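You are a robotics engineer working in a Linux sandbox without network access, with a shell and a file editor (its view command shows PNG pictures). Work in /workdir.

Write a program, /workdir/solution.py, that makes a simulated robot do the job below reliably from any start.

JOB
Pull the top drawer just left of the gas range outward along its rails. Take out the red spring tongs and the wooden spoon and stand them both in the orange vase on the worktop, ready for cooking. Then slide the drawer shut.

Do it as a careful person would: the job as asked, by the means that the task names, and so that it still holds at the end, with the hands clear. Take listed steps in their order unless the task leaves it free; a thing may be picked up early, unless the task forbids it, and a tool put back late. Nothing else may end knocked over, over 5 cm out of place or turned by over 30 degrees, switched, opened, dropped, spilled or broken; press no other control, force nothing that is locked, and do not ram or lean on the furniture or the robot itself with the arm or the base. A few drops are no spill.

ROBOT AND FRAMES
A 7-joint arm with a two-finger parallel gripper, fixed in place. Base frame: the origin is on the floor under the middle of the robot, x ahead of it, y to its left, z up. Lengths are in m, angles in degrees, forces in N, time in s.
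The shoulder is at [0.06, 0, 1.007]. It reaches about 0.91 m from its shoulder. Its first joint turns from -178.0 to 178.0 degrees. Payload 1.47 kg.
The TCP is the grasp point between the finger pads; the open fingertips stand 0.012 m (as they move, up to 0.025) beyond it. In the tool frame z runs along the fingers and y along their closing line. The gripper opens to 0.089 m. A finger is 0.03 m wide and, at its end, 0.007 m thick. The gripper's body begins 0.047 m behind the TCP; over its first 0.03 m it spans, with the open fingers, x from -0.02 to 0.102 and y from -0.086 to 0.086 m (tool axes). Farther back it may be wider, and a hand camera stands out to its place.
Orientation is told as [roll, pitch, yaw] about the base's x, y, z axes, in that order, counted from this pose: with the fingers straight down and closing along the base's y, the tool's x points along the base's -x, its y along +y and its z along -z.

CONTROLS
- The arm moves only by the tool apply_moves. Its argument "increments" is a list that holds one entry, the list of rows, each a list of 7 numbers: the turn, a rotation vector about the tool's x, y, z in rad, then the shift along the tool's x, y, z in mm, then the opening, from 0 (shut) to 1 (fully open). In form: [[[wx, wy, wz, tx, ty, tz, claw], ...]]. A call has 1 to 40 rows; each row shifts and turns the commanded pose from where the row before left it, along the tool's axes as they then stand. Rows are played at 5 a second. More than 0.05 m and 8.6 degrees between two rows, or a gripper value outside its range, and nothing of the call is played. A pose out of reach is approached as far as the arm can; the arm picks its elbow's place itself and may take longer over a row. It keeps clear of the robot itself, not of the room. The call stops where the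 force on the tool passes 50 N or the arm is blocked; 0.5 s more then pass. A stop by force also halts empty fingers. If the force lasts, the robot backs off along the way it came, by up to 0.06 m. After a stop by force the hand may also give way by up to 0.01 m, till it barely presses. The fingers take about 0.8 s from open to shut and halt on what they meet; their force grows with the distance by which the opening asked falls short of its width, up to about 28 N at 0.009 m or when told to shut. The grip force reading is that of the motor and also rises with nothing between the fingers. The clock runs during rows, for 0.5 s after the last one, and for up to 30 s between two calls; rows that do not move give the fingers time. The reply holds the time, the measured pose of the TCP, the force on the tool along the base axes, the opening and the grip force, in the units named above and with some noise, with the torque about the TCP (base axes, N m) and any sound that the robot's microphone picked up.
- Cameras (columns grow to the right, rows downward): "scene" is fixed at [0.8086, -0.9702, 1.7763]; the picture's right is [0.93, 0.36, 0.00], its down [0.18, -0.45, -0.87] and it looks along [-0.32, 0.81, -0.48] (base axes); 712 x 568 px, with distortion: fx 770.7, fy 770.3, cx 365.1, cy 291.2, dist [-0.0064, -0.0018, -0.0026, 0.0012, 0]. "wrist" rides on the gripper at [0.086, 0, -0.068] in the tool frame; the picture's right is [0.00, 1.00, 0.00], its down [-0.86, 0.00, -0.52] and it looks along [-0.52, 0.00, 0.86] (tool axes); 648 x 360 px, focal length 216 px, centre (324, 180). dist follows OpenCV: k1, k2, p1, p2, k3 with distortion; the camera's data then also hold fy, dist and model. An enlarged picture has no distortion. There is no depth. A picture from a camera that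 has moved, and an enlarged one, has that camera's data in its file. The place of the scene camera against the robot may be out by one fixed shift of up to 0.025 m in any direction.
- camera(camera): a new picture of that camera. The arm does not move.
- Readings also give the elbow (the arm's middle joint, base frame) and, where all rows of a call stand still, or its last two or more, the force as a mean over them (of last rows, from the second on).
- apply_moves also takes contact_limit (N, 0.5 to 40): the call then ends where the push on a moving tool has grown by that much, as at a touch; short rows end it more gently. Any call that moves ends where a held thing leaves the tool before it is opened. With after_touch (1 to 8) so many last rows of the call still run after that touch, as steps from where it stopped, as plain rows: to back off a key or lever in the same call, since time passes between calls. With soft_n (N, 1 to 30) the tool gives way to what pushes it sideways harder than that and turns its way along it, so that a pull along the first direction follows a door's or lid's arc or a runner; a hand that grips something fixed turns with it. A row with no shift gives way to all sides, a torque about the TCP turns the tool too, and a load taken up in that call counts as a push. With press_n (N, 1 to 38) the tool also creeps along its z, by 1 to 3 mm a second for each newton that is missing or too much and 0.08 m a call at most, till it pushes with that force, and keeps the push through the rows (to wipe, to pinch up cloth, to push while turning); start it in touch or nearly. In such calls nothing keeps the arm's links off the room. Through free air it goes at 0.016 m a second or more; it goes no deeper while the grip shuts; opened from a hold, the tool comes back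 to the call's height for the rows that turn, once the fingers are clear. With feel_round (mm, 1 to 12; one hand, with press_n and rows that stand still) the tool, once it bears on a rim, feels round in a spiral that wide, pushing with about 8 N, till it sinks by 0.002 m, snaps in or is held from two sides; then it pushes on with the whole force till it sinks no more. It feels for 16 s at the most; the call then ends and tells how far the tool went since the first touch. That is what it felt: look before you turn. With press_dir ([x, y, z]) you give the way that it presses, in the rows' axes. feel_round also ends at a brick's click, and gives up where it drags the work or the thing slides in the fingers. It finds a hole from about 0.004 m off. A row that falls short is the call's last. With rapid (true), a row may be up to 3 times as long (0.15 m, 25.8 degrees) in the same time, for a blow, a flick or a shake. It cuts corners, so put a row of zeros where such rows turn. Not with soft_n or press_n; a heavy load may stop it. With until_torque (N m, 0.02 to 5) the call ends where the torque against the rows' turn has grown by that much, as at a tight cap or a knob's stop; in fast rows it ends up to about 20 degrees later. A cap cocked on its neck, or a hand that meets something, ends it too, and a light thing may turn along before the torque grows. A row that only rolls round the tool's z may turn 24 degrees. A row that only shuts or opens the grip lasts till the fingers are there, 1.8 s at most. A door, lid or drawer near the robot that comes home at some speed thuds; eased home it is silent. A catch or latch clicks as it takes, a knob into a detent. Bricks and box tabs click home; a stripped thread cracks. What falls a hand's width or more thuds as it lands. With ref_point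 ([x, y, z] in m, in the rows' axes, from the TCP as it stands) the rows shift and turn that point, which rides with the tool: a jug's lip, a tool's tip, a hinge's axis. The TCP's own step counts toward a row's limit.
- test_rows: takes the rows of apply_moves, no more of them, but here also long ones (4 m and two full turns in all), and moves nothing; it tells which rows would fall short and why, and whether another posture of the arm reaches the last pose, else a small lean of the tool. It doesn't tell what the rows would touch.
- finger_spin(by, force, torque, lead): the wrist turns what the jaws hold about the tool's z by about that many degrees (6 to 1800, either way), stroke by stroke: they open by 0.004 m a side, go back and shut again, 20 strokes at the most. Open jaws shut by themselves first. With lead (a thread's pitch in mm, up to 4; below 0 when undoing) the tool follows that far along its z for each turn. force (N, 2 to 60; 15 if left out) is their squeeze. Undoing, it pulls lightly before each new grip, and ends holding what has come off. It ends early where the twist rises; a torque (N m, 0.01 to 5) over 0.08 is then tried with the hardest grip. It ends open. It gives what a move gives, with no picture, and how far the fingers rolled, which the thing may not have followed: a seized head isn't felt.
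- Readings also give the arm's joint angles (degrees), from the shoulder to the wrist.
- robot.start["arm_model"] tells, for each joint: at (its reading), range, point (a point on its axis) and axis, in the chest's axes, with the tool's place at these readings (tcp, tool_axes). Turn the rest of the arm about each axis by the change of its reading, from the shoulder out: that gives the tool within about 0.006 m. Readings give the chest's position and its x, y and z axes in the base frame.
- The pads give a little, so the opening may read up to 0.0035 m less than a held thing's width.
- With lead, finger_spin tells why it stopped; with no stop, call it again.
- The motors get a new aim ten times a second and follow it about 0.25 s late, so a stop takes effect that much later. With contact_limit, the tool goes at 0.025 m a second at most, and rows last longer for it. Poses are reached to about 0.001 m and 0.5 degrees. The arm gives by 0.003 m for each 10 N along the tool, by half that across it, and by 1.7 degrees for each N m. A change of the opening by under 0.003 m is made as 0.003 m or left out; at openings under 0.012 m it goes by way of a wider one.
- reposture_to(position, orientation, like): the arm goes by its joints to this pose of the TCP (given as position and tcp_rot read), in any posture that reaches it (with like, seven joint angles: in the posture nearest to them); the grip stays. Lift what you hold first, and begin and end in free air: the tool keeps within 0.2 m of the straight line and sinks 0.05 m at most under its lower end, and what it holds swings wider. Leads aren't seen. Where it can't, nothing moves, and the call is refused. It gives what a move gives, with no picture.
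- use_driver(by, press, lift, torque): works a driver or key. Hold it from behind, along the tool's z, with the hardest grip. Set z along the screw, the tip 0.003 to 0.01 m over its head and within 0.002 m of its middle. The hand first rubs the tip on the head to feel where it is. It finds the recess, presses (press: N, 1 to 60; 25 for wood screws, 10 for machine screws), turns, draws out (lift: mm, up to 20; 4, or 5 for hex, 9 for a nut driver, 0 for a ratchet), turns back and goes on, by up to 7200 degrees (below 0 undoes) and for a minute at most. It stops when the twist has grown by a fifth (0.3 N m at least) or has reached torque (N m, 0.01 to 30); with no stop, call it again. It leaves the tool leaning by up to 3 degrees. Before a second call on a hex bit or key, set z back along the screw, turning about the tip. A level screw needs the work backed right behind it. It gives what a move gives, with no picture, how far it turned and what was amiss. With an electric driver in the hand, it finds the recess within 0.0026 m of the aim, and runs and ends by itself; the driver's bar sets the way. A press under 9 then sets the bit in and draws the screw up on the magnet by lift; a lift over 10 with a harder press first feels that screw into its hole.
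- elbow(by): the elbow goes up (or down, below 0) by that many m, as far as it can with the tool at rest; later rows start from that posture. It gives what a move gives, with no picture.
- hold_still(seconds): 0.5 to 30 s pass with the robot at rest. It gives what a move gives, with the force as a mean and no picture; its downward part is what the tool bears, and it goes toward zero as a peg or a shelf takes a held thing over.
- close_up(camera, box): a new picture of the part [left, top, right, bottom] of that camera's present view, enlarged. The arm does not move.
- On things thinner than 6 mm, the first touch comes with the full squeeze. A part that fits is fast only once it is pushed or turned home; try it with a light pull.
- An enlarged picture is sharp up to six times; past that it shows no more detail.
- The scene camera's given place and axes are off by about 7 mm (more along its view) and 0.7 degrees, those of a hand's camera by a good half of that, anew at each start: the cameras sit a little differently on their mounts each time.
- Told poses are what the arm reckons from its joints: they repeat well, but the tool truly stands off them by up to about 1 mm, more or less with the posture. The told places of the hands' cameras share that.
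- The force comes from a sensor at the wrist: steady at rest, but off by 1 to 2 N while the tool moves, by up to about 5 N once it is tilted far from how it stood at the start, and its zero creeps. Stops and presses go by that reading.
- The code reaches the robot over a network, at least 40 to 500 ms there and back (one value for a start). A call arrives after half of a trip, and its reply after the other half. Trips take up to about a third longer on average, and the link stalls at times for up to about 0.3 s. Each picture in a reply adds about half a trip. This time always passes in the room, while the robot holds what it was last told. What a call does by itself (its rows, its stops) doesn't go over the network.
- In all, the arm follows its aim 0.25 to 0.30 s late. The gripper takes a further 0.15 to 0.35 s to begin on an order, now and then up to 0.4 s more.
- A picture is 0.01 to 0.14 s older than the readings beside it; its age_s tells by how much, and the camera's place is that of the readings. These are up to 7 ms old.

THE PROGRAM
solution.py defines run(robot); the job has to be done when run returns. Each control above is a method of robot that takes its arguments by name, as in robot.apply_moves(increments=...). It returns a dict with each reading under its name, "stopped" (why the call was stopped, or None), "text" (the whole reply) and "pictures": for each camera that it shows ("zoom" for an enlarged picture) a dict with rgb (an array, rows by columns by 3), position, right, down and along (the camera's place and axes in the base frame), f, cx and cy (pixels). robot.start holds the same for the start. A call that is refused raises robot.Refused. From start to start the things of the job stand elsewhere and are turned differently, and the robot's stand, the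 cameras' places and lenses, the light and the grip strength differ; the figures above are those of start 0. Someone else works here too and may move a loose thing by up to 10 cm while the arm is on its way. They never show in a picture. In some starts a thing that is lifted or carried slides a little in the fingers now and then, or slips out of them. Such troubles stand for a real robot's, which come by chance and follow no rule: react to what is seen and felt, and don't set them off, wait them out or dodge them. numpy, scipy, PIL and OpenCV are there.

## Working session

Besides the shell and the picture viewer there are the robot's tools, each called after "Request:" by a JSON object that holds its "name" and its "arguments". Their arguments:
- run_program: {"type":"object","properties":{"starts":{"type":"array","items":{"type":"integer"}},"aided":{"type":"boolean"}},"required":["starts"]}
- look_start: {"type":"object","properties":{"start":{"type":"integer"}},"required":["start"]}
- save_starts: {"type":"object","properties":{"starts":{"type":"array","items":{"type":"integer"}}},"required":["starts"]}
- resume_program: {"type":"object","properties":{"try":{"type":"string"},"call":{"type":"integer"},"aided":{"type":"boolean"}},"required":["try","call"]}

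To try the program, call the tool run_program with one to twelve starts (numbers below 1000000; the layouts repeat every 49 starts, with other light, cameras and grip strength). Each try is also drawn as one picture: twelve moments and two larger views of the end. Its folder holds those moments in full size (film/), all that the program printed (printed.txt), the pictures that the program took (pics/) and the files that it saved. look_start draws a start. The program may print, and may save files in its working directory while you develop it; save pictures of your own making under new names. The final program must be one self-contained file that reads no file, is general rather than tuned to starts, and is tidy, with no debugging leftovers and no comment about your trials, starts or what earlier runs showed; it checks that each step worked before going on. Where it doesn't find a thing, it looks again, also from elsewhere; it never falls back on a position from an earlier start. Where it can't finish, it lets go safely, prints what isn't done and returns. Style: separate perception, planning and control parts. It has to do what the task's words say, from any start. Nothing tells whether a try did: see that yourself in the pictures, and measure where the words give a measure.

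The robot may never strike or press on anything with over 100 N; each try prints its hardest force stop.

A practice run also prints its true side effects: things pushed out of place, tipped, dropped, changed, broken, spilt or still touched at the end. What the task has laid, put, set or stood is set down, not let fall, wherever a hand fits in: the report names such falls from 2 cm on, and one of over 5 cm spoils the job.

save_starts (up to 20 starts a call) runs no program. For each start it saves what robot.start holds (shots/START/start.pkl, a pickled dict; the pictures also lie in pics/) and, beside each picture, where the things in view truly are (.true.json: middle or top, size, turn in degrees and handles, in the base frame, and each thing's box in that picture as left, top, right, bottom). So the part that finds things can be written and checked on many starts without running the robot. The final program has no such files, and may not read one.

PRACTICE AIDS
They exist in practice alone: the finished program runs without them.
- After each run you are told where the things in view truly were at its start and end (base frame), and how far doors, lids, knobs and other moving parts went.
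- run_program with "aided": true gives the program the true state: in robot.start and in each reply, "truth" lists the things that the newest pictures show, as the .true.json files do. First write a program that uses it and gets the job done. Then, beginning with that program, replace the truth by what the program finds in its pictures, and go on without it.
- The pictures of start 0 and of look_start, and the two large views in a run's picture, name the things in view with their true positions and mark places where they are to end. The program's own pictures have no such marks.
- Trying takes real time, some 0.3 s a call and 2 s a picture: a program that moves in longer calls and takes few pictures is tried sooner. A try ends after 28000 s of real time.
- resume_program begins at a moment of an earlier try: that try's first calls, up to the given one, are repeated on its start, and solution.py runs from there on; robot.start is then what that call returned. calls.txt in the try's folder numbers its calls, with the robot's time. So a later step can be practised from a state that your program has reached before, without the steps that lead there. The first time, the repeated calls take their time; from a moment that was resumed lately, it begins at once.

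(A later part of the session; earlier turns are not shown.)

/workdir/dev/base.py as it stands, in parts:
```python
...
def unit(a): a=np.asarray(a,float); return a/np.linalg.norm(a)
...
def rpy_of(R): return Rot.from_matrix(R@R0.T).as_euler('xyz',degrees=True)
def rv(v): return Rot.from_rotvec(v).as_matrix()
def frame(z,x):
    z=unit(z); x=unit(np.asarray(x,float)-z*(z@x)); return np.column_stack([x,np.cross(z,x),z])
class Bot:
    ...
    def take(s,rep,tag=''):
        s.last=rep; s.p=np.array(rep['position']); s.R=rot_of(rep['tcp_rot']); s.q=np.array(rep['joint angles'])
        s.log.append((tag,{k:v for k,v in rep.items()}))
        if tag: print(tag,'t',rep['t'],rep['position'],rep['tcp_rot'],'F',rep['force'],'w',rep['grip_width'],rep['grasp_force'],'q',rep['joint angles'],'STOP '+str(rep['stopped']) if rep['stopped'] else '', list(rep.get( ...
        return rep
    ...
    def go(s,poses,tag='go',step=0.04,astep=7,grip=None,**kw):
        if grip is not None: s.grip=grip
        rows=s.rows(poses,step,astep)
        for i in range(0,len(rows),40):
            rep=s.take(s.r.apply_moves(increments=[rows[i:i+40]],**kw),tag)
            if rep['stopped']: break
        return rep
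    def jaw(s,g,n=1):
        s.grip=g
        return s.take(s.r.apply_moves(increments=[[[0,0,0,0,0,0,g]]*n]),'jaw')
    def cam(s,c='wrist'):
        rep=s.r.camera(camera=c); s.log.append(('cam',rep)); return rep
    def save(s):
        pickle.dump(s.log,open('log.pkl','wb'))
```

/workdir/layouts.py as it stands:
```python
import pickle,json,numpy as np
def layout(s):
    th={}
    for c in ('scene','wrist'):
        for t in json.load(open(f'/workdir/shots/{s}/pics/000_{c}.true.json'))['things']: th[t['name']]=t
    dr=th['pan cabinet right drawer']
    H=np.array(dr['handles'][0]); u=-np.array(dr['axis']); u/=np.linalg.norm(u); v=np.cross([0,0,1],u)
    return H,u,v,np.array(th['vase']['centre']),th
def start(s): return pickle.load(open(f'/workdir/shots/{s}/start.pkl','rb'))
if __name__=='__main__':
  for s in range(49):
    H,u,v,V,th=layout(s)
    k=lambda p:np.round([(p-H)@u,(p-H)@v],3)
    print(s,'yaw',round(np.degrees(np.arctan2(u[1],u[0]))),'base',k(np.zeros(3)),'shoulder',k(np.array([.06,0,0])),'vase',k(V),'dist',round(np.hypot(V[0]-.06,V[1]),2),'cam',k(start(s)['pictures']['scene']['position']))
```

View /workdir/runs/004_start0/film.png

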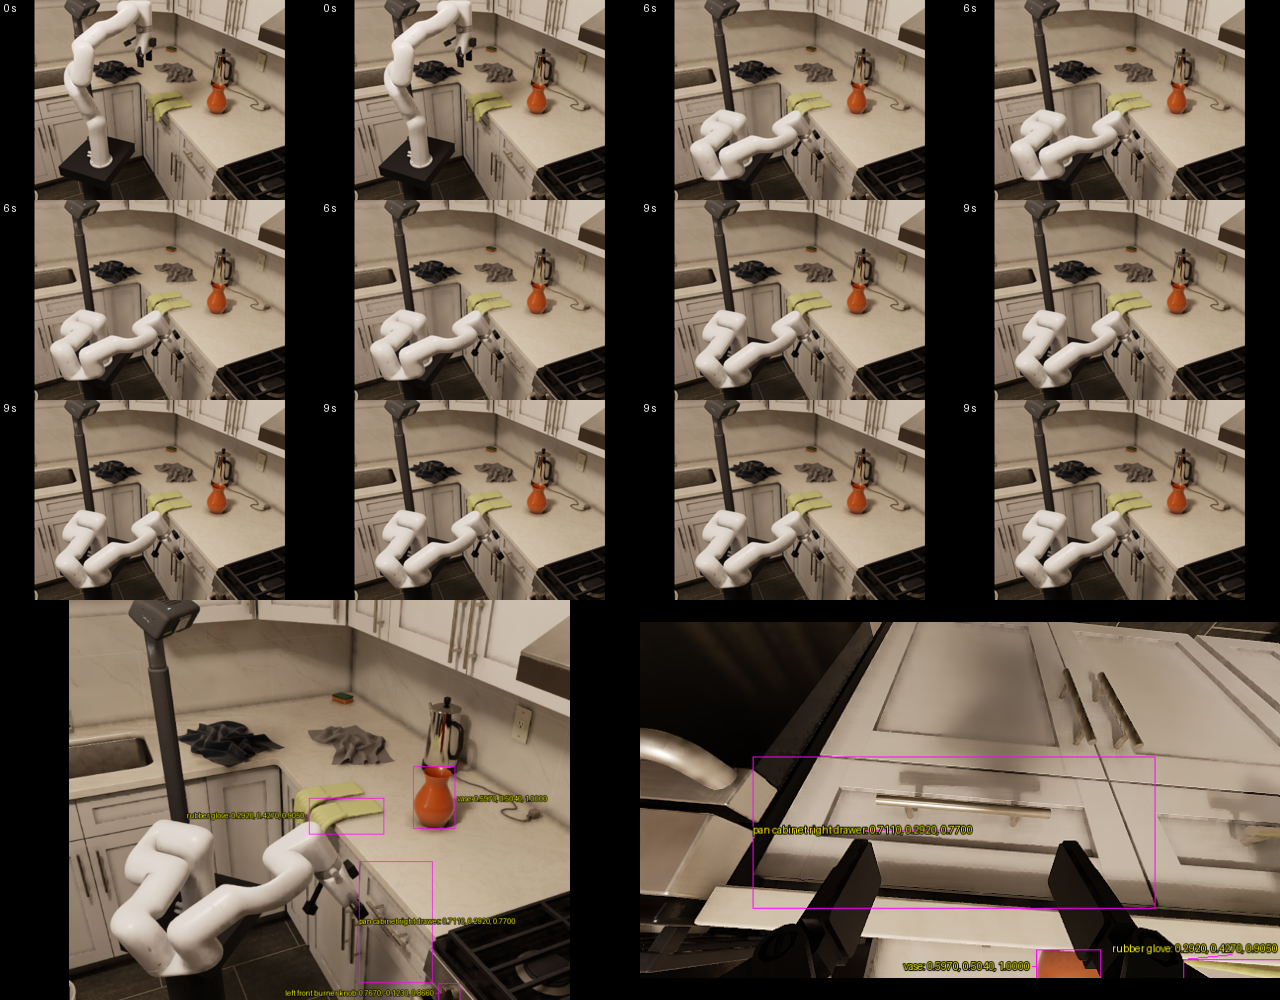

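```bash
cd /workdir; cat > dev/kin0.py <<'E'
class Arm:
    def __init__(s,start):
        m=start['arm_model']; s.q0=np.radians(m['at']); s.lim=np.radians(m['range'])
        c=np.array(start['chest position']); A=np.array(start['chest axes']).T
        s.pt=np.array(m['point'])@A.T+c; s.ax=np.array(m['axis'])@A.T; s.ax/=np.linalg.norm(s.ax,axis=1)[:,None]
        s.tcp=A@np.array(m['tcp'])+c; s.Rt=A@np.array(m['tool_axes']).T
        s.K=np.array([np.cross(np.eye(3),a) for a in s.ax]); s.K2=s.K@s.K
    def fk(s,q):
        q=np.atleast_2d(q); n=len(q); d=q-s.q0
        R=np.tile(np.eye(3),(n,1,1)); t=np.zeros((n,3)); P=np.empty((n,7,3)); A=np.empty((n,7,3))
        for i in range(7):
            P[:,i]=R@s.pt[i]+t; A[:,i]=R@s.ax[i]
            Ri=np.eye(3)+np.sin(d[:,i])[:,None,None]*s.K[i]+(1-np.cos(d[:,i]))[:,None,None]*s.K2[i]
            R=R@Ri; t=P[:,i]-R@s.pt[i]
        return R@s.tcp+t,R@s.Rt,P,A
    def ik(s,p,R,q,it=60,margin=0.05):
        q=np.atleast_2d(q).copy()
        for _ in range(it):
            tp,tR,P,A=s.fk(q)
            e=np.concatenate([p-tp,0.3*Rot.from_matrix(R@tR.transpose(0,2,1)).as_rotvec()],1)
            if np.abs(e).max()<1e-4: break
            J=np.concatenate([np.cross(A,tp[:,None]-P),0.3*A],2)
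            dq=(J@np.linalg.solve(J.transpose(0,2,1)@J+1e-4*np.eye(6),e[...,None]))[...,0]
            dq*=np.minimum(1,0.4/np.maximum(1e-9,np.abs(dq).max(1)))[:,None]
            q=np.clip(q+dq,s.lim[:,0]+margin,s.lim[:,1]-margin)
        return q,np.linalg.norm(e,axis=1)
    def best(s,p,R,n=200):
        rng=np.random.default_rng(0)
        az=np.arctan2(p[1],p[0]-0.06)
        q=np.array([az,0,0,1.3,0,1.2,0])+rng.uniform(-1,1,(n,7))*[1,.8,1,.8,2.5,1,2.5]
        q,e=s.ik(p,R,q); q=q[e<1e-3]
        if not len(q): return None
        _,_,P,_=s.fk(q)
        c=-5*P[:,3,2]+((q-s.lim.mean(1))/np.ptp(s.lim,axis=1)*2).__pow__(4).sum(1)+0.3*q[:,2]**2
        return q[np.argmin(c)]
def repost(b,arm,p,R,tag='rep'):
    q=arm.best(p,R); print(' want',np.degrees(q).round(1))
    return b.take(b.r.reposture_to(position=[float(x) for x in p],orientation=[float(x) for x in rpy_of(R)],like=[float(x) for x in np.degrees(q)]),tag)
E
cat > dev/p2.py <<'E'
def run(robot):
    b=Bot(robot); arm=Arm(robot.start)
    T=robot.start['truth']
    dr=[t for t in T if 'drawer' in t['name']][0]
    H=np.array(dr['handles'][0]); u=-unit(dr['axis']); v=np.cross(Z,u)
    try:
        R=frame(-Z+1.7*u,Z)
        r=repost(b,arm,H-0.05*u+0.35*Z,R); print(r['text'])
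        b.cam()
        b.go([(H-0.08*u+0.05*Z,R)]);b.cam()
        R=frame(-0.3*Z+u,Z)
        b.go([(H-0.06*u-0.02*Z,R)]);b.cam()
        R=frame(-Z+1.7*u,v)
        b.go([(H-0.06*u+0.035*Z,R)]);b.cam()
        b.go([(H-0.06*u+0.035*Z+0.12*v,R)]);b.cam()
        b.go([(H-0.08*u+0.25*Z,R)]);b.cam()
        R=frame(0.5*Z+u,Z)
        b.go([(H+0.1*u+0.4*Z,R)]);b.cam()
        b.go([(H+0.1*u+0.4*Z-0.2*v,R)]);b.cam()
        b.go([(H+0.1*u+0.55*Z-0.2*v,R)]);b.cam()
        b.cam('scene')
    finally: b.save()
E
cat dev/base.py dev/kin0.py dev/p2.py > solution.py
```

```text
(no output)
```

Request:
{"name": "run_program", "arguments": {"starts": [9], "aided": true}}

```text
start 9: the program ran to its end; ended at 31 s after 19 calls; force stops 0; side effects: none; picture: runs/005_start9/film.png
truly, at the start (base frame, m): pan cabinet right drawer middle [0.859, -0.147, 0.77], slid to 0.0 (shut 0.0, open 0.4); vase middle [0.848, -0.174, 1.0], turned 44.0 degrees
truly, at the end (base frame, m): pan cabinet right drawer middle [0.859, -0.147, 0.77], slid to 0.0 (shut 0.0, open 0.4); vase middle [0.848, -0.174, 1.0], turned 44.0 degrees; grease filter middle [1.053, -0.563, 1.482], turned -90.0 degrees
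truly, parts that move: pan cabinet right drawer slides from 0 (shut) to 400 (open) mm: 0 at the start, 0 to 0 on the way, 0 at the end; left front burner knob turns from 0 (shut) to 180 (open) degrees: 0 at the start, 0 to 0 on the way, 0 at the end; left rear burner knob turns from 0 (shut) to 180 (open) degrees: 0 at the start, 0 to 0 on the way, 0 at the end; pan cabinet right door turns from 0 (shut) to 100 (open) degrees: 0 at the start, 0 to 0 on the way, 0 at the end; pan cabinet left drawer slides from 0 (shut) to 400 (open) mm: 0 at the start, 0 to 0 on the way, 0 at the end
 want [-12.3 -17.2  -2.  131.   58.   14.1 -65. ]
rep t 5.2 [0.5869, -0.1468, 1.138] [0.2, 59.7, 180.0] F [-1.4, -1.0, -0.4] w 0.0889 0.0 q [-12.0, -17.3, -2.2, 131.1, 58.3, 13.7, -65.3]  []
t: 5.2
position: [0.5869, -0.1468, 1.138]
tcp_rot: [0.2, 59.7, 180.0]
force: [-1.4, -1.0, -0.4]
torque: [0.07, -0.17, 0.14]
grip_width: 0.0889
grasp_force: 0.0
joint angles: [-12.0, -17.3, -2.2, 131.1, 58.3, 13.7, -65.3]
elbow: [0.0228, 0.0059, 1.302]
chest position: [-0.0002, -0.0001, 1.0071]
chest axes: [[1.0, 0.0, 0.0], [0.0, 1.0, 0.0], [0.0, 0.0, 1.0]]
go t 8.8 [0.5565, -0.1459, 0.8387] [-0.1, 59.6, 179.8] F [-1.6, -0.7, -0.5] w 0.0889 0.0 q [-7.3, 10.8, -13.3, 140.1, 145.2, 34.3, -158.5]  []
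go t 10.6 [0.5769, -0.1472, 0.7679] [0.5, 73.2, -179.4] F [-1.7, -1.5, -0.2] w 0.0889 0.0 q [-10.2, 31.0, -13.5, 139.5, 155.0, 66.5, -169.1]  []
go t 15.3 [0.577, -0.1487, 0.8216] [59.6, 0.2, -89.8] F [-1.3, -0.8, -0.3] w 0.0889 0.1 q [66.9, 95.8, -79.0, 145.2, 161.7, 80.1, -175.6]  []
go t 17.4 [0.5762, -0.0265, 0.8235] [59.4, -0.2, -90.2] F [-1.3, -0.5, -0.1] w 0.0889 0.1 q [91.4, 95.2, -76.3, 147.1, 160.3, 59.8, -164.3]  []
go t 20.8 [0.5583, -0.147, 1.0378] [59.6, 0.3, -89.8] F [-1.4, -0.9, -0.6] w 0.0889 0.0 q [64.6, 87.1, -116.1, 144.8, 125.7, 90.9, -166.0]  []
go t 25.2 [0.7377, -0.1467, 1.1877] [-179.8, 63.4, 0.2] F [-3.7, -4.3, 0.2] w 0.0889 0.1 q [44.6, 31.4, -69.9, 113.3, 175.3, 69.1, -142.3]  []
go t 27.6 [0.7368, -0.3465, 1.1868] [-180.0, 63.5, 0.3] F [-2.8, -3.8, 0.3] w 0.0889 0.0 q [4.9, 41.6, -54.3, 92.7, 164.5, 76.6, -127.1]  []
go t 29.7 [0.7367, -0.3483, 1.3389] [-180.0, 63.6, -0.3] F [-2.9, -4.0, 0.1] w 0.0889 0.0 q [4.3, 35.2, -57.6, 76.6, 155.2, 59.4, -116.0]  []
```

```bash
cd /workdir; cat > dev/mont.py <<'E'
import sys,glob
from PIL import Image, ImageDraw
def mont(files,out,cols=3,size=None):
    ims=[Image.open(f).convert('RGB') for f in files]
    w,h=size or ims[0].size
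    W=Image.new('RGB',(cols*w,((len(ims)+cols-1)//cols)*h))
    for i,(im,f) in enumerate(zip(ims,files)):
        im=im.copy(); 
        sc=min(w/im.width,h/im.height); im=im.resize((int(im.width*sc),int(im.height*sc)))
        ImageDraw.Draw(im).text((2,2),'/'.join(f.split('/')[-3::2]),fill=(0,255,0))
        W.paste(im,((i%cols)*w,(i//cols)*h))
    W.save(out)
if __name__=='__main__':
    mont(sys.argv[3:],sys.argv[1],int(sys.argv[2]))
E
python3 dev/mont.py pics/a.png 3 $(ls runs/005_start9/pics/*wrist.png | tail -9)
```

```text
(no output)
```

View /workdir/pics/a.png

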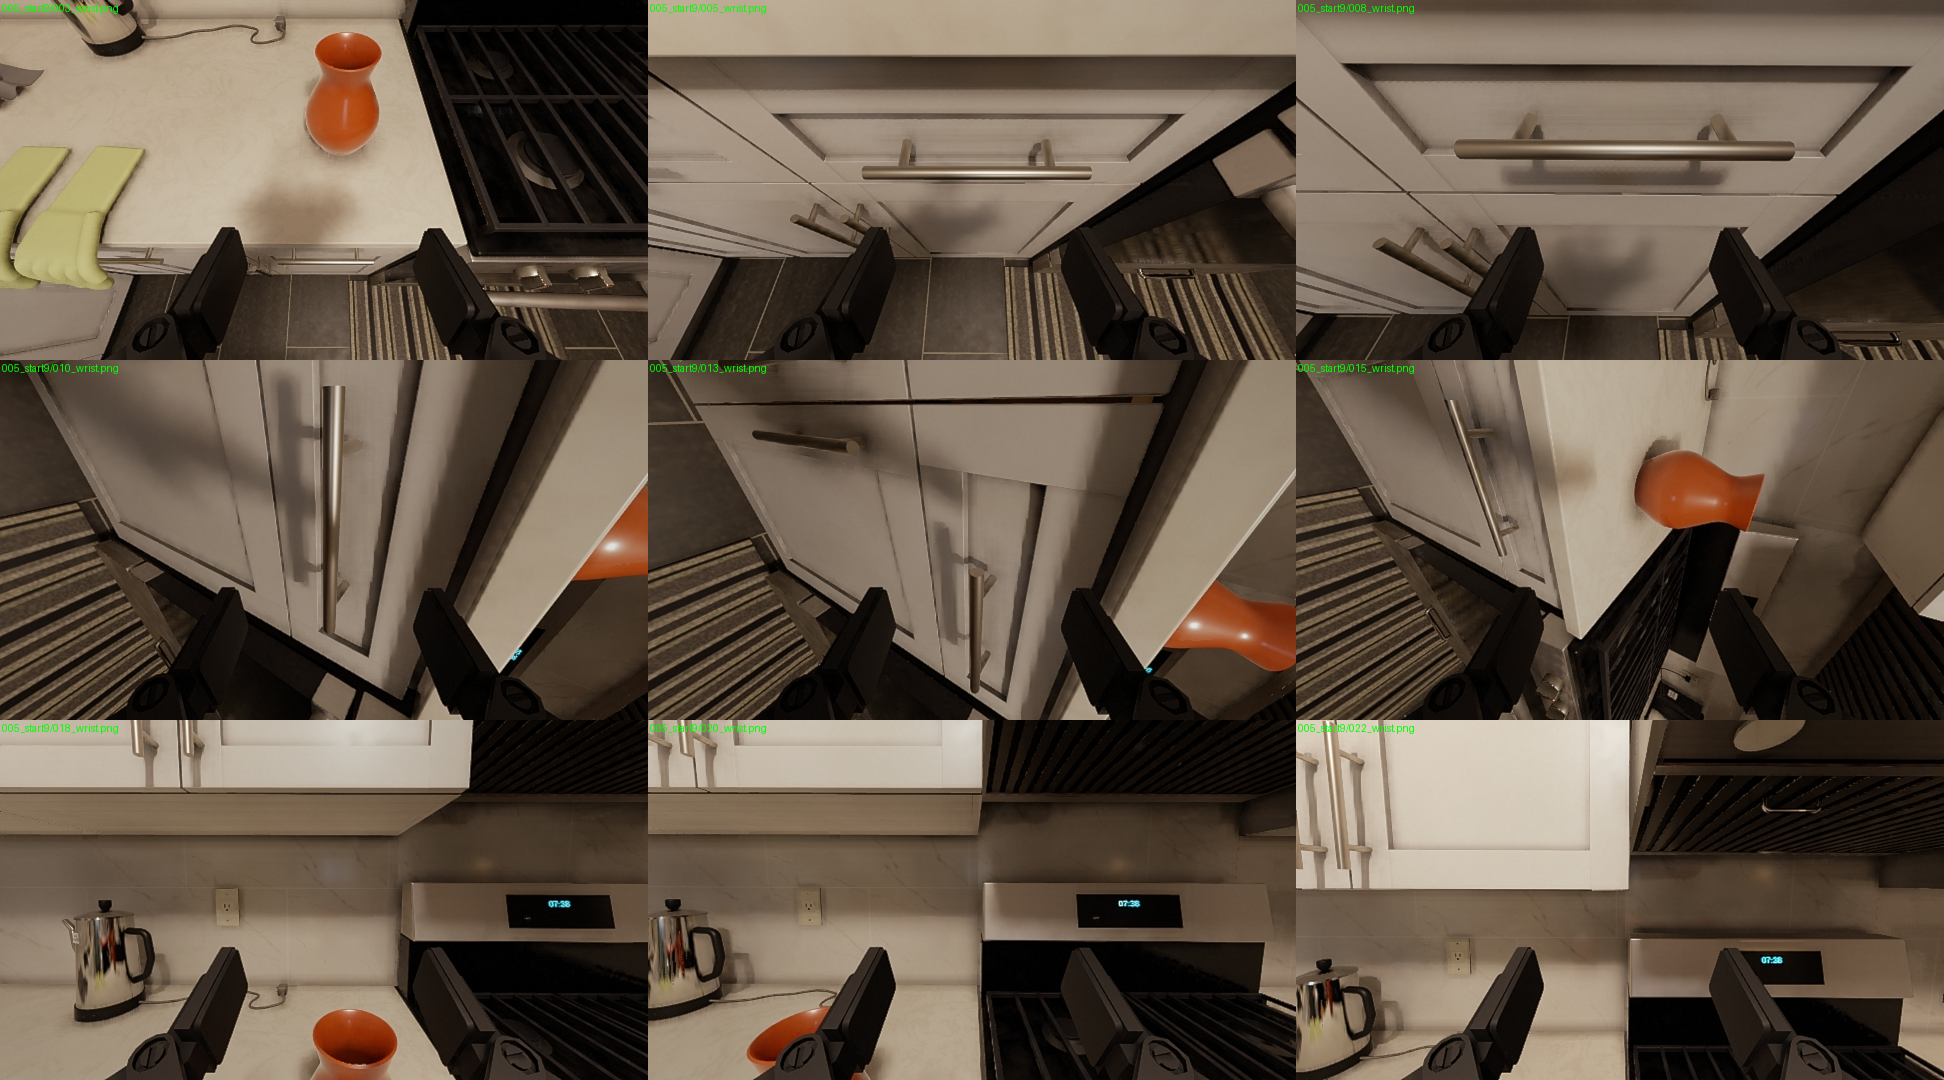

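```bash
cd /workdir; cat > dev/tri.py <<'E'
import json,numpy as np,sys
sys.path.insert(0,'/workdir')
from layouts import layout
def cam(path): return {k:(np.array(v) if isinstance(v,list) else v) for k,v in json.load(open(path)).items()}
def ray(c,x,y):
    d=c['along']+c['right']*(x-c['cx'])/c['f']+c['down']*(y-c['cy'])/c.get('fy',c['f']); return d/np.linalg.norm(d)
def tri(obs):
    A=np.zeros((3,3));b=np.zeros(3)
    for c,x,y in obs:
        d=ray(c,x,y);M=np.eye(3)-np.outer(d,d);A+=M;b+=M@c['position']
    p=np.linalg.solve(A,b); return p,max(np.linalg.norm(np.cross(p-c['position'],ray(c,x,y))) for c,x,y in obs)
def onplane(c,x,y,n,p0):
    d=ray(c,x,y); return c['position']+d*((p0-c['position'])@n)/(d@n)
E
cat > /tmp/t.py <<'E'
import sys; sys.path.insert(0,'/workdir/dev')
from tri import *
H,u,v,V,_=layout(9)
C={n:cam(f'/workdir/runs/005_start9/pics/{n:03d}_wrist.json') for n in (3,5,8,10,13,15,18,20,22)}
off={3:(0,0),5:(648,0),8:(1296,0),10:(0,360),13:(648,360),15:(1296,360),18:(0,720),20:(648,720),22:(1296,720)}
def k(p): return np.round([(p-H)@u,(p-H)@v,p[2]],3)
def T(name,*o):
    p,e=tri([(C[n],x-off[n][0],y-off[n][1]) for n,x,y in o]); print(name,k(p),round(e,4))
T('bar L',(5,863,173),(8,1456,149),(10,334,387),(13,977,573))
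T('bar R',(5,1091,173),(8,1794,151),(10,329,632))
T('panel TL',(5,771,114),(8,1340,64),(13,1046,485))
T('panel TR',(5,1186,115),(8,1914,66))
T('panel BL',(5,824,162),(8,1425,154),(13,964,472))
T('drawer BL',(5,777,181),(8,1408,192),(13,912,403))
T('drawer TL',(13,1163,402),(5,675,89))
T('counter corner top',(3,467,245),(15,1580,640))
T('upper cab corner',(18,469,788),(20,982,788),(22,1629,890))
T('upper cab back',(18,400,835),(20,980,835))
T('wall/counter',(18,395,986),(20,981,986),(3,403,19))
T('upper handle',(18,138,757),(22,1341,869))
T('hood bottom back',(20,985,800),(22,1631,855))
T('post base',(5,910,142),(8,1533,118))
T('kettle top',(18,105,903),(20,673,902),(22,1324,962))
for n,x,y in ((3,300,244),(5,972,56)): print(k(onplane(C[n],x-off[n][0],y-off[n][1],np.array([0,0,1]),np.array([0,0,.914]))))
for n,x,y in ((5,972,56),(13,1200,447),(13,1200,560)): print(k(onplane(C[n],x-off[n][0],y-off[n][1],u,H+0.01*u)))
E
python3 /tmp/t.py
```

```text
bar L [-0.003  0.095  0.792] 0.0019
bar R [-0.005 -0.097  0.792] 0.0021
panel TL [0.033 0.162 0.824] 0.0029
panel TR [ 0.029 -0.165  0.823] 0.0001
panel BL [0.034 0.161 0.754] 0.0039
drawer BL [0.025 0.213 0.72 ] 0.0165
drawer TL [0.025 0.204 0.862] 0.0124
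counter corner top [ 0.005 -0.212  0.916] 0.0021
upper cab corner [ 0.336 -0.216  1.375] 0.0007
upper cab back [ 0.655 -0.225  1.374] 0.0004
wall/counter [ 0.657 -0.229  0.909] 0.0067
upper handle [0.358 0.275 1.418] 0.0158
hood bottom back [ 0.627 -0.237  1.465] 0.0013
post base [0.03  0.059 0.789] 0.0003
kettle top [0.541 0.551 1.186] 0.0017
[0.006 0.037 0.914]
[-0.041  0.002  0.914]
[0.01  0.002 0.882]
[0.01  0.194 0.889]
[0.01  0.145 0.909]
```

```bash
cd /workdir; cat > dev/p3.py <<'E'
def run(robot):
    b=Bot(robot); arm=Arm(robot.start)
    T=robot.start['truth']
    dr=[t for t in T if 'drawer' in t['name']][0]
    H=np.array(dr['handles'][0]); u=-unit(dr['axis']); v=np.cross(Z,u)
    try:
        def tilt(a): a=np.radians(a); return frame(-np.cos(a)*Z+np.sin(a)*u,v)
        R=tilt(45); z=R[:,2]
        r=repost(b,arm,H-0.05*u-0.10*z+0.1*Z,R)
        b.jaw(0.35)
        b.go([(H-0.06*z,R)]);b.cam()
        b.go([(H-0.0*z,R)],step=0.01,contact_limit=8);b.cam()
        b.jaw(0);b.cam()
        b.go([(b.p-0.03*u,R)],step=0.005)
        b.go([(b.p-0.05*u,R)],step=0.01)
        b.go([(b.p-0.10*u,tilt(10))],step=0.01); b.cam()
        b.go([(b.p-0.15*u,tilt(10))],step=0.01); b.cam()
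        b.jaw(0.3)
        b.go([(b.p+0.15*Z,b.R)]); b.jaw(1); b.cam()
        R=frame(-Z+0.5*u,u)
        b.go([(H-0.14*u+0.2*Z,R)]); b.cam(); b.cam('scene')
        b.go([(H-0.14*u+0.1*Z,R)]); b.cam()
        print(b.log[-1][1]['truth'])
    finally: b.save()
E
cat dev/base.py dev/kin0.py dev/p3.py > solution.py
```

```text
(no output)
```

Request:
{"name": "run_program", "arguments": {"starts": [9], "aided": true}}

```text
start 9: the program ran to its end; ended at 36 s after 23 calls; force stops 2, the hardest at 50 N; side effects: none; picture: runs/006_start9/film.png
truly, at the start (base frame, m): pan cabinet right drawer middle [0.859, -0.147, 0.77], slid to 0.0 (shut 0.0, open 0.4); vase middle [0.848, -0.174, 1.0], turned 44.0 degrees
truly, at the end (base frame, m): pan cabinet right drawer middle [0.683, -0.147, 0.77], slid to 0.1765 (shut 0.0, open 0.4); tongs middle [0.697, -0.222, 0.747], turned 0.0 degrees; vase middle [0.848, -0.174, 1.0], turned 44.0 degrees; wooden spoon middle [0.783, -0.132, 0.74], turned 174.0 degrees; turner middle [0.69, -0.036, 0.742], turned 0.0 degrees; left front burner knob middle [0.605, -0.479, 0.866], turned to 0.0 degrees (shut 0.0, open 180.0); rubber glove middle [0.658, 0.245, 0.905]; left rear burner knob middle [0.605, -0.572, 0.866], turned to 0.0 degrees (shut 0.0, open 180.0)
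truly, parts that move: pan cabinet right drawer slides from 0 (shut) to 400 (open) mm: 0 at the start, 0 to 177.7 on the way, 176.5 at the end; left front burner knob turns from 0 (shut) to 180 (open) degrees: 0 at the start, 0 to 0 on the way, 0 at the end; left rear burner knob turns from 0 (shut) to 180 (open) degrees: 0 at the start, 0 to 0 on the way, 0 at the end; pan cabinet right door turns from 0 (shut) to 100 (open) degrees: 0 at the start, 0 to 0 on the way, 0 at the end
asured one []
go t 23.8 [0.4554, -0.1455, 0.7966] [23.8, 0.1, -90.0] F [-7.1, -0.3, 6.7] w 0.0115 21.3 q [-98.3, 18.1, 62.7, 151.9, -55.1, 1.3, -74.6] STOP stopped in row 7: the force on the tool passed its limit at 50 N (the readings are from after the stop); the commanded pose is now the measured one []
jaw t 26.2 [0.4516, -0.1448, 0.7947] [23.8, 0.2, -90.0] F [-5.7, 0.1, -3.3] w 0.0252 0.1 q [-98.2, 17.7, 62.0, 152.5, -55.5, 0.5, -74.5]  []
go t 27.9 [0.4574, -0.1452, 0.9456] [23.7, 0.1, -89.9] F [-0.1, 0.1, -0.5] w 0.0263 0.1 q [-141.5, 40.6, 119.4, 146.8, -43.3, 39.1, -81.7]  []
jaw t 29.7 [0.4577, -0.1454, 0.9456] [23.7, 0.1, -89.9] F [-0.3, 0.1, -0.5] w 0.0889 0.0 q [-141.4, 40.6, 119.3, 146.7, -43.3, 39.1, -81.7]  []
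go t 33.5 [0.498, -0.147, 0.988] [0.0, 26.6, 179.9] F [-0.4, 0.1, -0.3] w 0.0889 0.0 q [-152.7, 26.0, 133.1, 140.7, -17.7, 33.2, -7.9]  []
go t 35.8 [0.4968, -0.1468, 0.8876] [0.0, 26.6, -180.0] F [-0.4, 0.2, 0.0] w 0.0889 0.1 q [-138.5, 14.2, 115.5, 149.1, -8.5, 12.9, -17.2]  []
[{'name': 'pan cabinet right drawer', 'centre': [0.683, -0.147, 0.77], 'handles': [[0.46, -0.147, 0.788]], 'moves': 'slides', 'axis': [-1.0, 0.0, 0.0], 'now': 0.1765, 'shut_open': [0.0, 0.4]}, {'name': 'tongs', 'centre': [0.697, -0.222, 0.747], 'size': [0.269, 0.045, 0.03], 'yaw': 0.0, 'tilt': 0, 'foot_top_z': [0.732, 0.762], 'handles': [[0.665, -0.236, 0.747]]}, {'name': 'vase', 'centre': [0.848, -0.174, 1.0], 'size': [0.125, 0.125, 0.171], 'yaw': 44.0, 'tilt': 0, 'foot_top_z': [0.914, 1.085]}, {'name': 'wooden spoon', 'centre': [0.783, -0.132, 0.74], 'size': [0.299, 0.048, 0.016], 'yaw': 174.0, 'tilt': 0, 'foot_top_z': [0.732, 0.748], 'handles': [[0.842, -0.139, 0.739]]}, {'name': 'turner', 'centre': [0.69, -0.036, 0.742], 'size': [0.327, 0.077, 0.019], 'yaw': 0.0, 'tilt': 0, 'foot_top_z': [0.732, 0.752], 'handles': [[0.585, -0.036, 0.742]]}, {'name': 'left front burner knob', 'centre': [0.605, -0.479, 0.866], 'handles': [[0.596, -0.479, 0.867]], 'moves': 'turns', 'axis': [0.99, 0.0, -0.15], 'pivot': [0.617, -0.479, 0.864], 'now': 0.0, 'shut_open': [0.0, 180.0]}, {'name': 'rubber glove', 'centre': [0.658, 0.245, 0.905], 'corners': [[0.818, 0.278, 0.916], [0.594, 0.292, 0.856], [0.592, 0.186, 0.897], [0.811, 0.2, 0.914]], 'top_z': 0.937}, {'name': 'left rear burner knob', 'centre': [0.605, -0.572, 0.866], 'handles': [[0.596, -0.572, 0.867]], 'moves': 'turns', 'axis': [0.99, 0.0, -0.15], 'pivot': [0.617, -0.572, 0.864], 'now': 0.0, 'shut_open': [0.0, 180.0]}]
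```

```bash
cd /workdir; head -12 runs/006_start9/printed.txt | cut -c1-300; python3 dev/mont.py pics/a.png 3 $(ls runs/006_start9/pics/*.png | tail -9)
```

```text
 want [ -48.8   -0.9    9.6  133.9 -107.6  -28.   -10.1]
rep t 4.8 [0.5156, -0.1472, 0.9588] [45.2, -0.1, -90.2] F [-0.8, -0.2, -0.4] w 0.0889 0.0 q [-52.8, -1.2, 13.4, 134.5, -106.6, -28.1, -11.2]  []
jaw t 6.8 [0.5159, -0.1469, 0.9591] [45.2, -0.2, -90.2] F [-0.8, -0.2, -0.5] w 0.0317 0.1 q [-52.7, -1.2, 13.4, 134.4, -106.6, -28.0, -11.1]  []
go t 8.5 [0.5945, -0.1475, 0.8297] [44.9, 0.1, -90.0] F [-0.9, -1.0, -0.7] w 0.0317 0.1 q [-32.8, 24.3, 4.2, 137.0, -42.2, -28.6, -74.0]  []
go t 12.2 [0.6368, -0.1454, 0.7885] [45.0, 0.0, -90.0] F [-0.8, -0.4, -0.4] w 0.0313 0.0 q [-26.7, 35.3, 2.0, 127.9, -35.1, -29.8, -77.8]  []
jaw t 14.2 [0.6367, -0.1451, 0.7883] [45.0, 0.0, -90.0] F [-0.4, -0.3, -0.2] w 0.0115 21.9 q [-26.7, 35.3, 2.0, 127.9, -35.0, -29.8, -77.8]  []
go t 16.9 [0.6119, -0.1452, 0.7881] [45.2, 0.0, -89.9] F [9.7, -0.8, -0.7] w 0.0115 21.5 q [-26.5, 33.2, 0.2, 133.0, -34.9, -33.3, -79.1]  []
go t 18.9 [0.5614, -0.1452, 0.7885] [45.1, 0.1, -89.9] F [8.9, -0.7, -0.5] w 0.0115 22.2 q [-27.3, 29.3, -2.5, 142.4, -35.9, -38.7, -81.5]  []
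go t 21.2 [0.4992, -0.1451, 0.792] [25.6, -0.1, -90.0] F [-8.1, 0.7, 6.2] w 0.0115 22.4 q [-77.9, 21.4, 45.7, 143.6, -62.3, 0.2, -64.8] STOP stopped in row 8: the force on the tool passed its limit at 50 N (the readings are from after the stop); the commanded pose is now the measured one []
go t 23.8 [0.4554, -0.1455, 0.7966] [23.8, 0.1, -90.0] F [-7.1, -0.3, 6.7] w 0.0115 21.3 q [-98.3, 18.1, 62.7, 151.9, -55.1, 1.3, -74.6] STOP stopped in row 7: the force on the tool passed its limit at 50 N (the readings are from after the stop); the commanded pose is now the measured one []
jaw t 26.2 [0.4516, -0.1448, 0.7947] [23.8, 0.2, -90.0] F [-5.7, 0.1, -3.3] w 0.0252 0.1 q [-98.2, 17.7, 62.0, 152.5, -55.5, 0.5, -74.5]  []
go t 27.9 [0.4574, -0.1452, 0.9456] [23.7, 0.1, -89.9] F [-0.1, 0.1, -0.5] w 0.0263 0.1 q [-141.5, 40.6, 119.4, 146.8, -43.3, 39.1, -81.7]  []
```

View /workdir/pics/a.png

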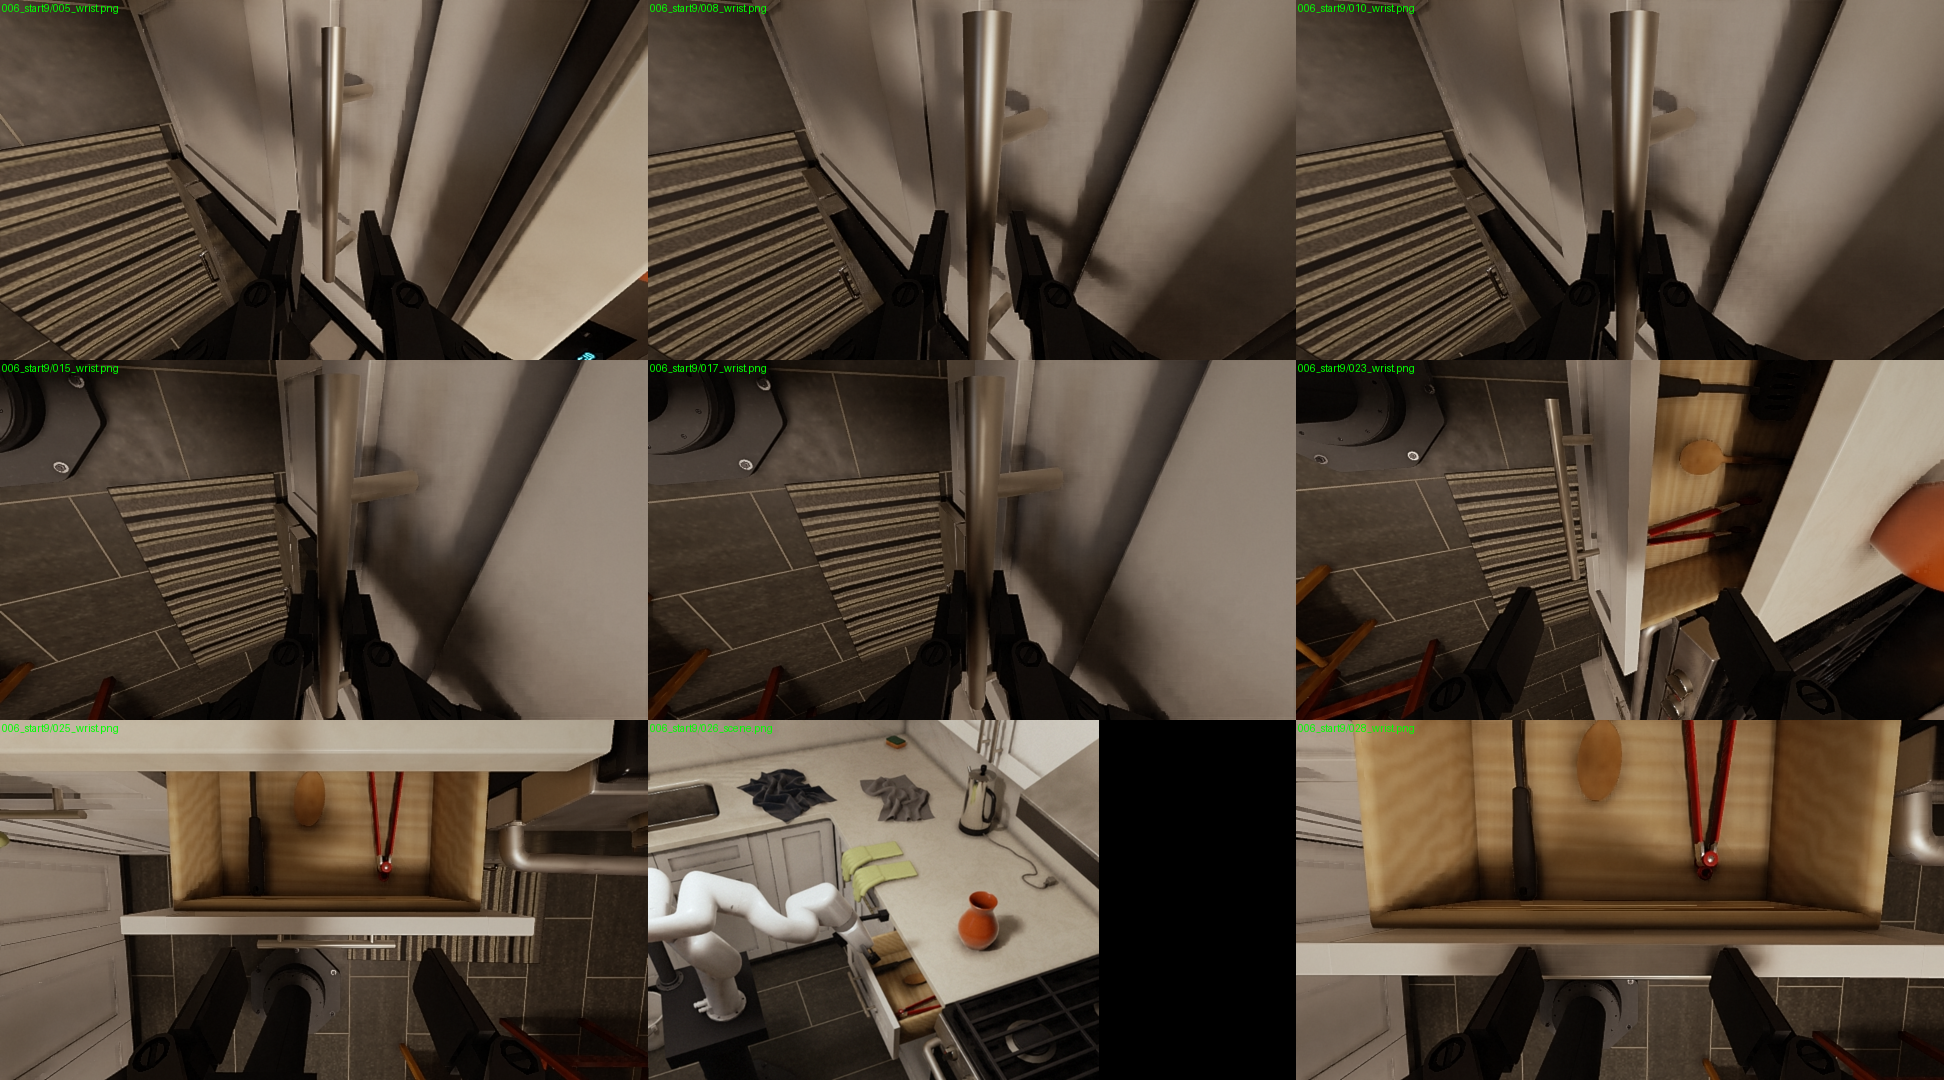

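```bash
cd /workdir
cat > dev/p4.py <<'E'
def run(robot):
    b=Bot(robot); arm=Arm(robot.start)
    rng=np.random.default_rng(1)
    try:
        for k in range(10):
            az=rng.uniform(-2.2,-1.2); r=rng.uniform(.3,.45)
            p=np.array([.06+r*np.cos(az),r*np.sin(az),rng.uniform(1.0,1.25)])
            e=np.array([np.cos(az),np.sin(az),0])
            R=frame(-Z+rng.uniform(0,1)*e+rng.normal(0,.2,3),rv(Z*rng.uniform(-1.5,1.5))@e)
            q,err=arm.ik(p,R,np.array([az,0,0,1.3,0,1.2,0])+rng.uniform(-1,1,(40,7))*[1,.8,1,.8,1,1,1.5])
            q=q[err<1e-3]; q=q[arm.fk(q)[2][:,3,2]>1.15]
            if not len(q): continue
            try:
                b.take(robot.reposture_to(position=[float(x) for x in p],orientation=[float(x) for x in rpy_of(R)],like=[float(x) for x in np.degrees(q[0])]),'rep'); print('  want',np.degrees(q[0]).round(1))
            except robot.Refused as e: print('refused',e); continue
            b.take(robot.apply_moves(increments=[[[0,0,0,0,0,0,1]]*5]),'still')
            for j in range(2):
                d=unit(rng.normal(size=3))*25; w=unit(rng.normal(size=3))*0.08*j
                for i in range(4):
                    b.take(robot.apply_moves(increments=[[[*map(float,w),*map(float,d),1]]]),'row')
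                b.take(robot.apply_moves(increments=[[[*map(float,-w),*map(float,-d),1]]*4]),'back')
    finally: b.save()
E
cat dev/base.py dev/kin0.py dev/p4.py > solution.py
python3 - <<'E'
import sys; sys.path.insert(0,'/workdir/dev'); sys.path.insert(0,'/workdir')
exec(open('/workdir/dev/base.py').read()+open('/workdir/dev/kin0.py').read())
from layouts import start
a=Arm(start(0))
np.set_printoptions(precision=4,suppress=True)
p,R,P,A=a.fk(np.zeros(7)); print(p,R,P,A,sep='\n')
for j in range(0,190,15):
    p,R,P,A=a.fk(np.radians([0,0,0,j,0,0,0])); print(j,P[0,4]-P[0,0],np.linalg.norm(P[0,4]-P[0,0]))
E
```

```text
[[-0.0408  0.0001  1.8893]]
[[[-1.      0.0003  0.0001]
  [-0.0003 -1.      0.    ]
  [ 0.0001  0.      1.    ]]]
[[[ 0.06    0.0001  1.007 ]
  [ 0.06    0.0001  1.007 ]
  [ 0.06    0.0001  1.3   ]
  [ 0.1125  0.0001  1.3   ]
  [ 0.035   0.0002  1.6425]
  [ 0.035   0.0002  1.6425]
  [-0.0409  0.0001  1.7395]]]
[[[ 0.      0.      1.    ]
  [-0.0004  1.      0.    ]
  [-0.      0.      1.    ]
  [-0.0003  1.     -0.    ]
  [-0.     -0.      1.    ]
  [-0.0003  1.     -0.    ]
  [ 0.0001  0.      1.    ]]]
0 [-0.025   0.0001  0.6355] 0.6359478635301687
15 [0.0663 0.0001 0.6438] 0.6472508909827628
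30 [0.1566 0.0001 0.6283] 0.6475555626522946
45 [0.2399 0.0002 0.5899] 0.6368565566604043
60 [0.3104 0.0002 0.5313] 0.6153408868406813
75 [0.3633 0.0002 0.4565] 0.5833855073504536
90 [0.395  0.0002 0.3705] 0.5415528388736924
105 [0.4034 0.0002 0.2792] 0.490585255789956
120 [0.3879 0.0002 0.1889] 0.43140106806394707
135 [0.3495 0.0002 0.1056] 0.3650987454730425
150 [0.2909 0.0002 0.0351] 0.29299049508072633
165 [ 0.216   0.0001 -0.0178] 0.21674819278271656
180 [ 0.13    0.0001 -0.0495] 0.13912093353001026
```

Request:
{"name": "run_program", "arguments": {"starts": [32]}}

```text
start 32: the program ran to its end; ended at 109 s after 87 calls; force stops 0; side effects: none; picture: runs/007_start32/film.png
truly, at the start (base frame, m): pan cabinet right drawer middle [0.859, 0.053, 0.77], slid to 0.0 (shut 0.0, open 0.4); vase middle [0.725, 0.236, 1.0], turned -149.0 degrees
truly, at the end (base frame, m): pan cabinet right drawer middle [0.859, 0.053, 0.77], slid to 0.0 (shut 0.0, open 0.4); vase middle [0.725, 0.236, 1.0], turned -149.0 degrees
truly, parts that move: pan cabinet right drawer slides from 0 (shut) to 400 (open) mm: 0 at the start, 0 to 0 on the way, 0 at the end
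0785] [3.3, 0.8, 161.5] F [0.3, 0.2, -0.5] w 0.0887 0.0 q [-52.6, -23.0, -29.3, 118.8, -12.1, 78.5, -59.6]  []
row t 89.9 [0.0509, -0.4119, 1.0744] [-1.0, 2.6, 162.3] F [0.1, -0.1, 0.4] w 0.0887 0.1 q [-51.5, -16.2, -35.5, 112.7, -6.7, 80.6, -67.2]  []
row t 90.9 [0.0367, -0.4317, 1.0677] [-5.3, 4.1, 163.2] F [0.3, -0.3, -0.3] w 0.0887 0.0 q [-51.2, -7.6, -41.6, 105.9, 0.3, 83.9, -75.8]  []
row t 91.9 [0.0225, -0.4503, 1.0592] [-9.4, 6.1, 164.0] F [0.5, 0.0, 0.2] w 0.0887 0.1 q [-53.4, 2.6, -46.4, 98.6, 8.8, 88.5, -85.3]  []
back t 93.4 [0.0792, -0.3735, 1.0885] [7.8, -0.7, 160.5] F [-0.7, 0.5, -0.2] w 0.0887 0.0 q [-52.7, -29.0, -24.2, 123.1, -16.8, 78.0, -52.7]  []
refused it found no way there; nothing moved
rep t 96.2 [0.106, -0.4164, 1.0647] [-7.1, 30.2, 92.4] F [-2.0, -0.2, 0.1] w 0.0887 0.0 q [-136.9, -45.5, 38.7, 139.7, 49.5, 57.1, -35.5]  []
  want [-141.9  -48.7   41.2  139.3   53.5   60.6  -38.2]
still t 97.9 [0.1063, -0.4162, 1.0651] [-7.0, 30.2, 92.6] F [-2.2, -0.2, 0.2] w 0.0887 0.1 q [-136.8, -45.5, 38.6, 139.7, 49.5, 57.1, -35.6]  []
row t 98.8 [0.0859, -0.4138, 1.0809] [-7.0, 30.2, 92.6] F [-1.9, 0.1, 0.4] w 0.0887 0.1 q [-137.4, -44.5, 35.0, 137.9, 47.0, 59.5, -36.9]  []
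row t 99.8 [0.067, -0.4115, 1.0963] [-7.1, 30.3, 92.5] F [-2.4, -0.1, 0.5] w 0.0887 0.1 q [-138.0, -43.3, 31.9, 135.9, 44.8, 61.5, -37.9]  []
row t 100.7 [0.0474, -0.4096, 1.1116] [-7.0, 30.4, 92.5] F [-1.8, 0.0, 0.2] w 0.0887 0.0 q [-140.0, -42.4, 29.7, 133.4, 43.5, 64.2, -39.7]  []
row t 101.6 [0.0277, -0.4071, 1.1265] [-7.0, 30.3, 92.5] F [-1.8, 0.1, 0.5] w 0.0887 0.0 q [-140.5, -40.6, 26.9, 130.8, 41.3, 66.2, -40.6]  []
back t 103.1 [0.1061, -0.4162, 1.0654] [-7.0, 30.3, 92.4] F [-1.9, 0.4, 0.3] w 0.0887 0.0 q [-136.6, -45.5, 38.5, 139.7, 49.3, 56.9, -35.3]  []
row t 104.1 [0.1077, -0.4043, 1.088] [-8.8, 27.7, 88.2] F [-1.7, -0.2, 0.3] w 0.0887 0.0 q [-137.1, -47.0, 36.2, 136.3, 45.8, 63.4, -28.9]  []
row t 105.0 [0.1098, -0.3945, 1.1104] [-9.7, 24.6, 84.1] F [-1.7, -0.3, 0.0] w 0.0887 0.1 q [-139.3, -47.7, 35.3, 131.7, 43.0, 70.3, -23.0]  []
row t 106.0 [0.1121, -0.3855, 1.1335] [-10.8, 21.7, 80.7] F [-1.7, -0.1, 0.1] w 0.0887 0.1 q [-139.9, -46.7, 33.7, 126.7, 40.0, 76.3, -17.5]  []
row t 107.0 [0.1136, -0.3781, 1.1577] [-11.5, 18.8, 76.7] F [-1.3, -0.2, 0.0] w 0.0887 0.0 q [-142.5, -45.8, 33.4, 120.9, 38.4, 82.8, -12.3]  []
back t 108.6 [0.106, -0.4109, 1.0632] [-6.9, 30.3, 92.5] F [-1.7, 0.1, 0.2] w 0.0887 0.0 q [-136.0, -46.6, 38.0, 140.8, 49.6, 57.2, -35.6]  []
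```

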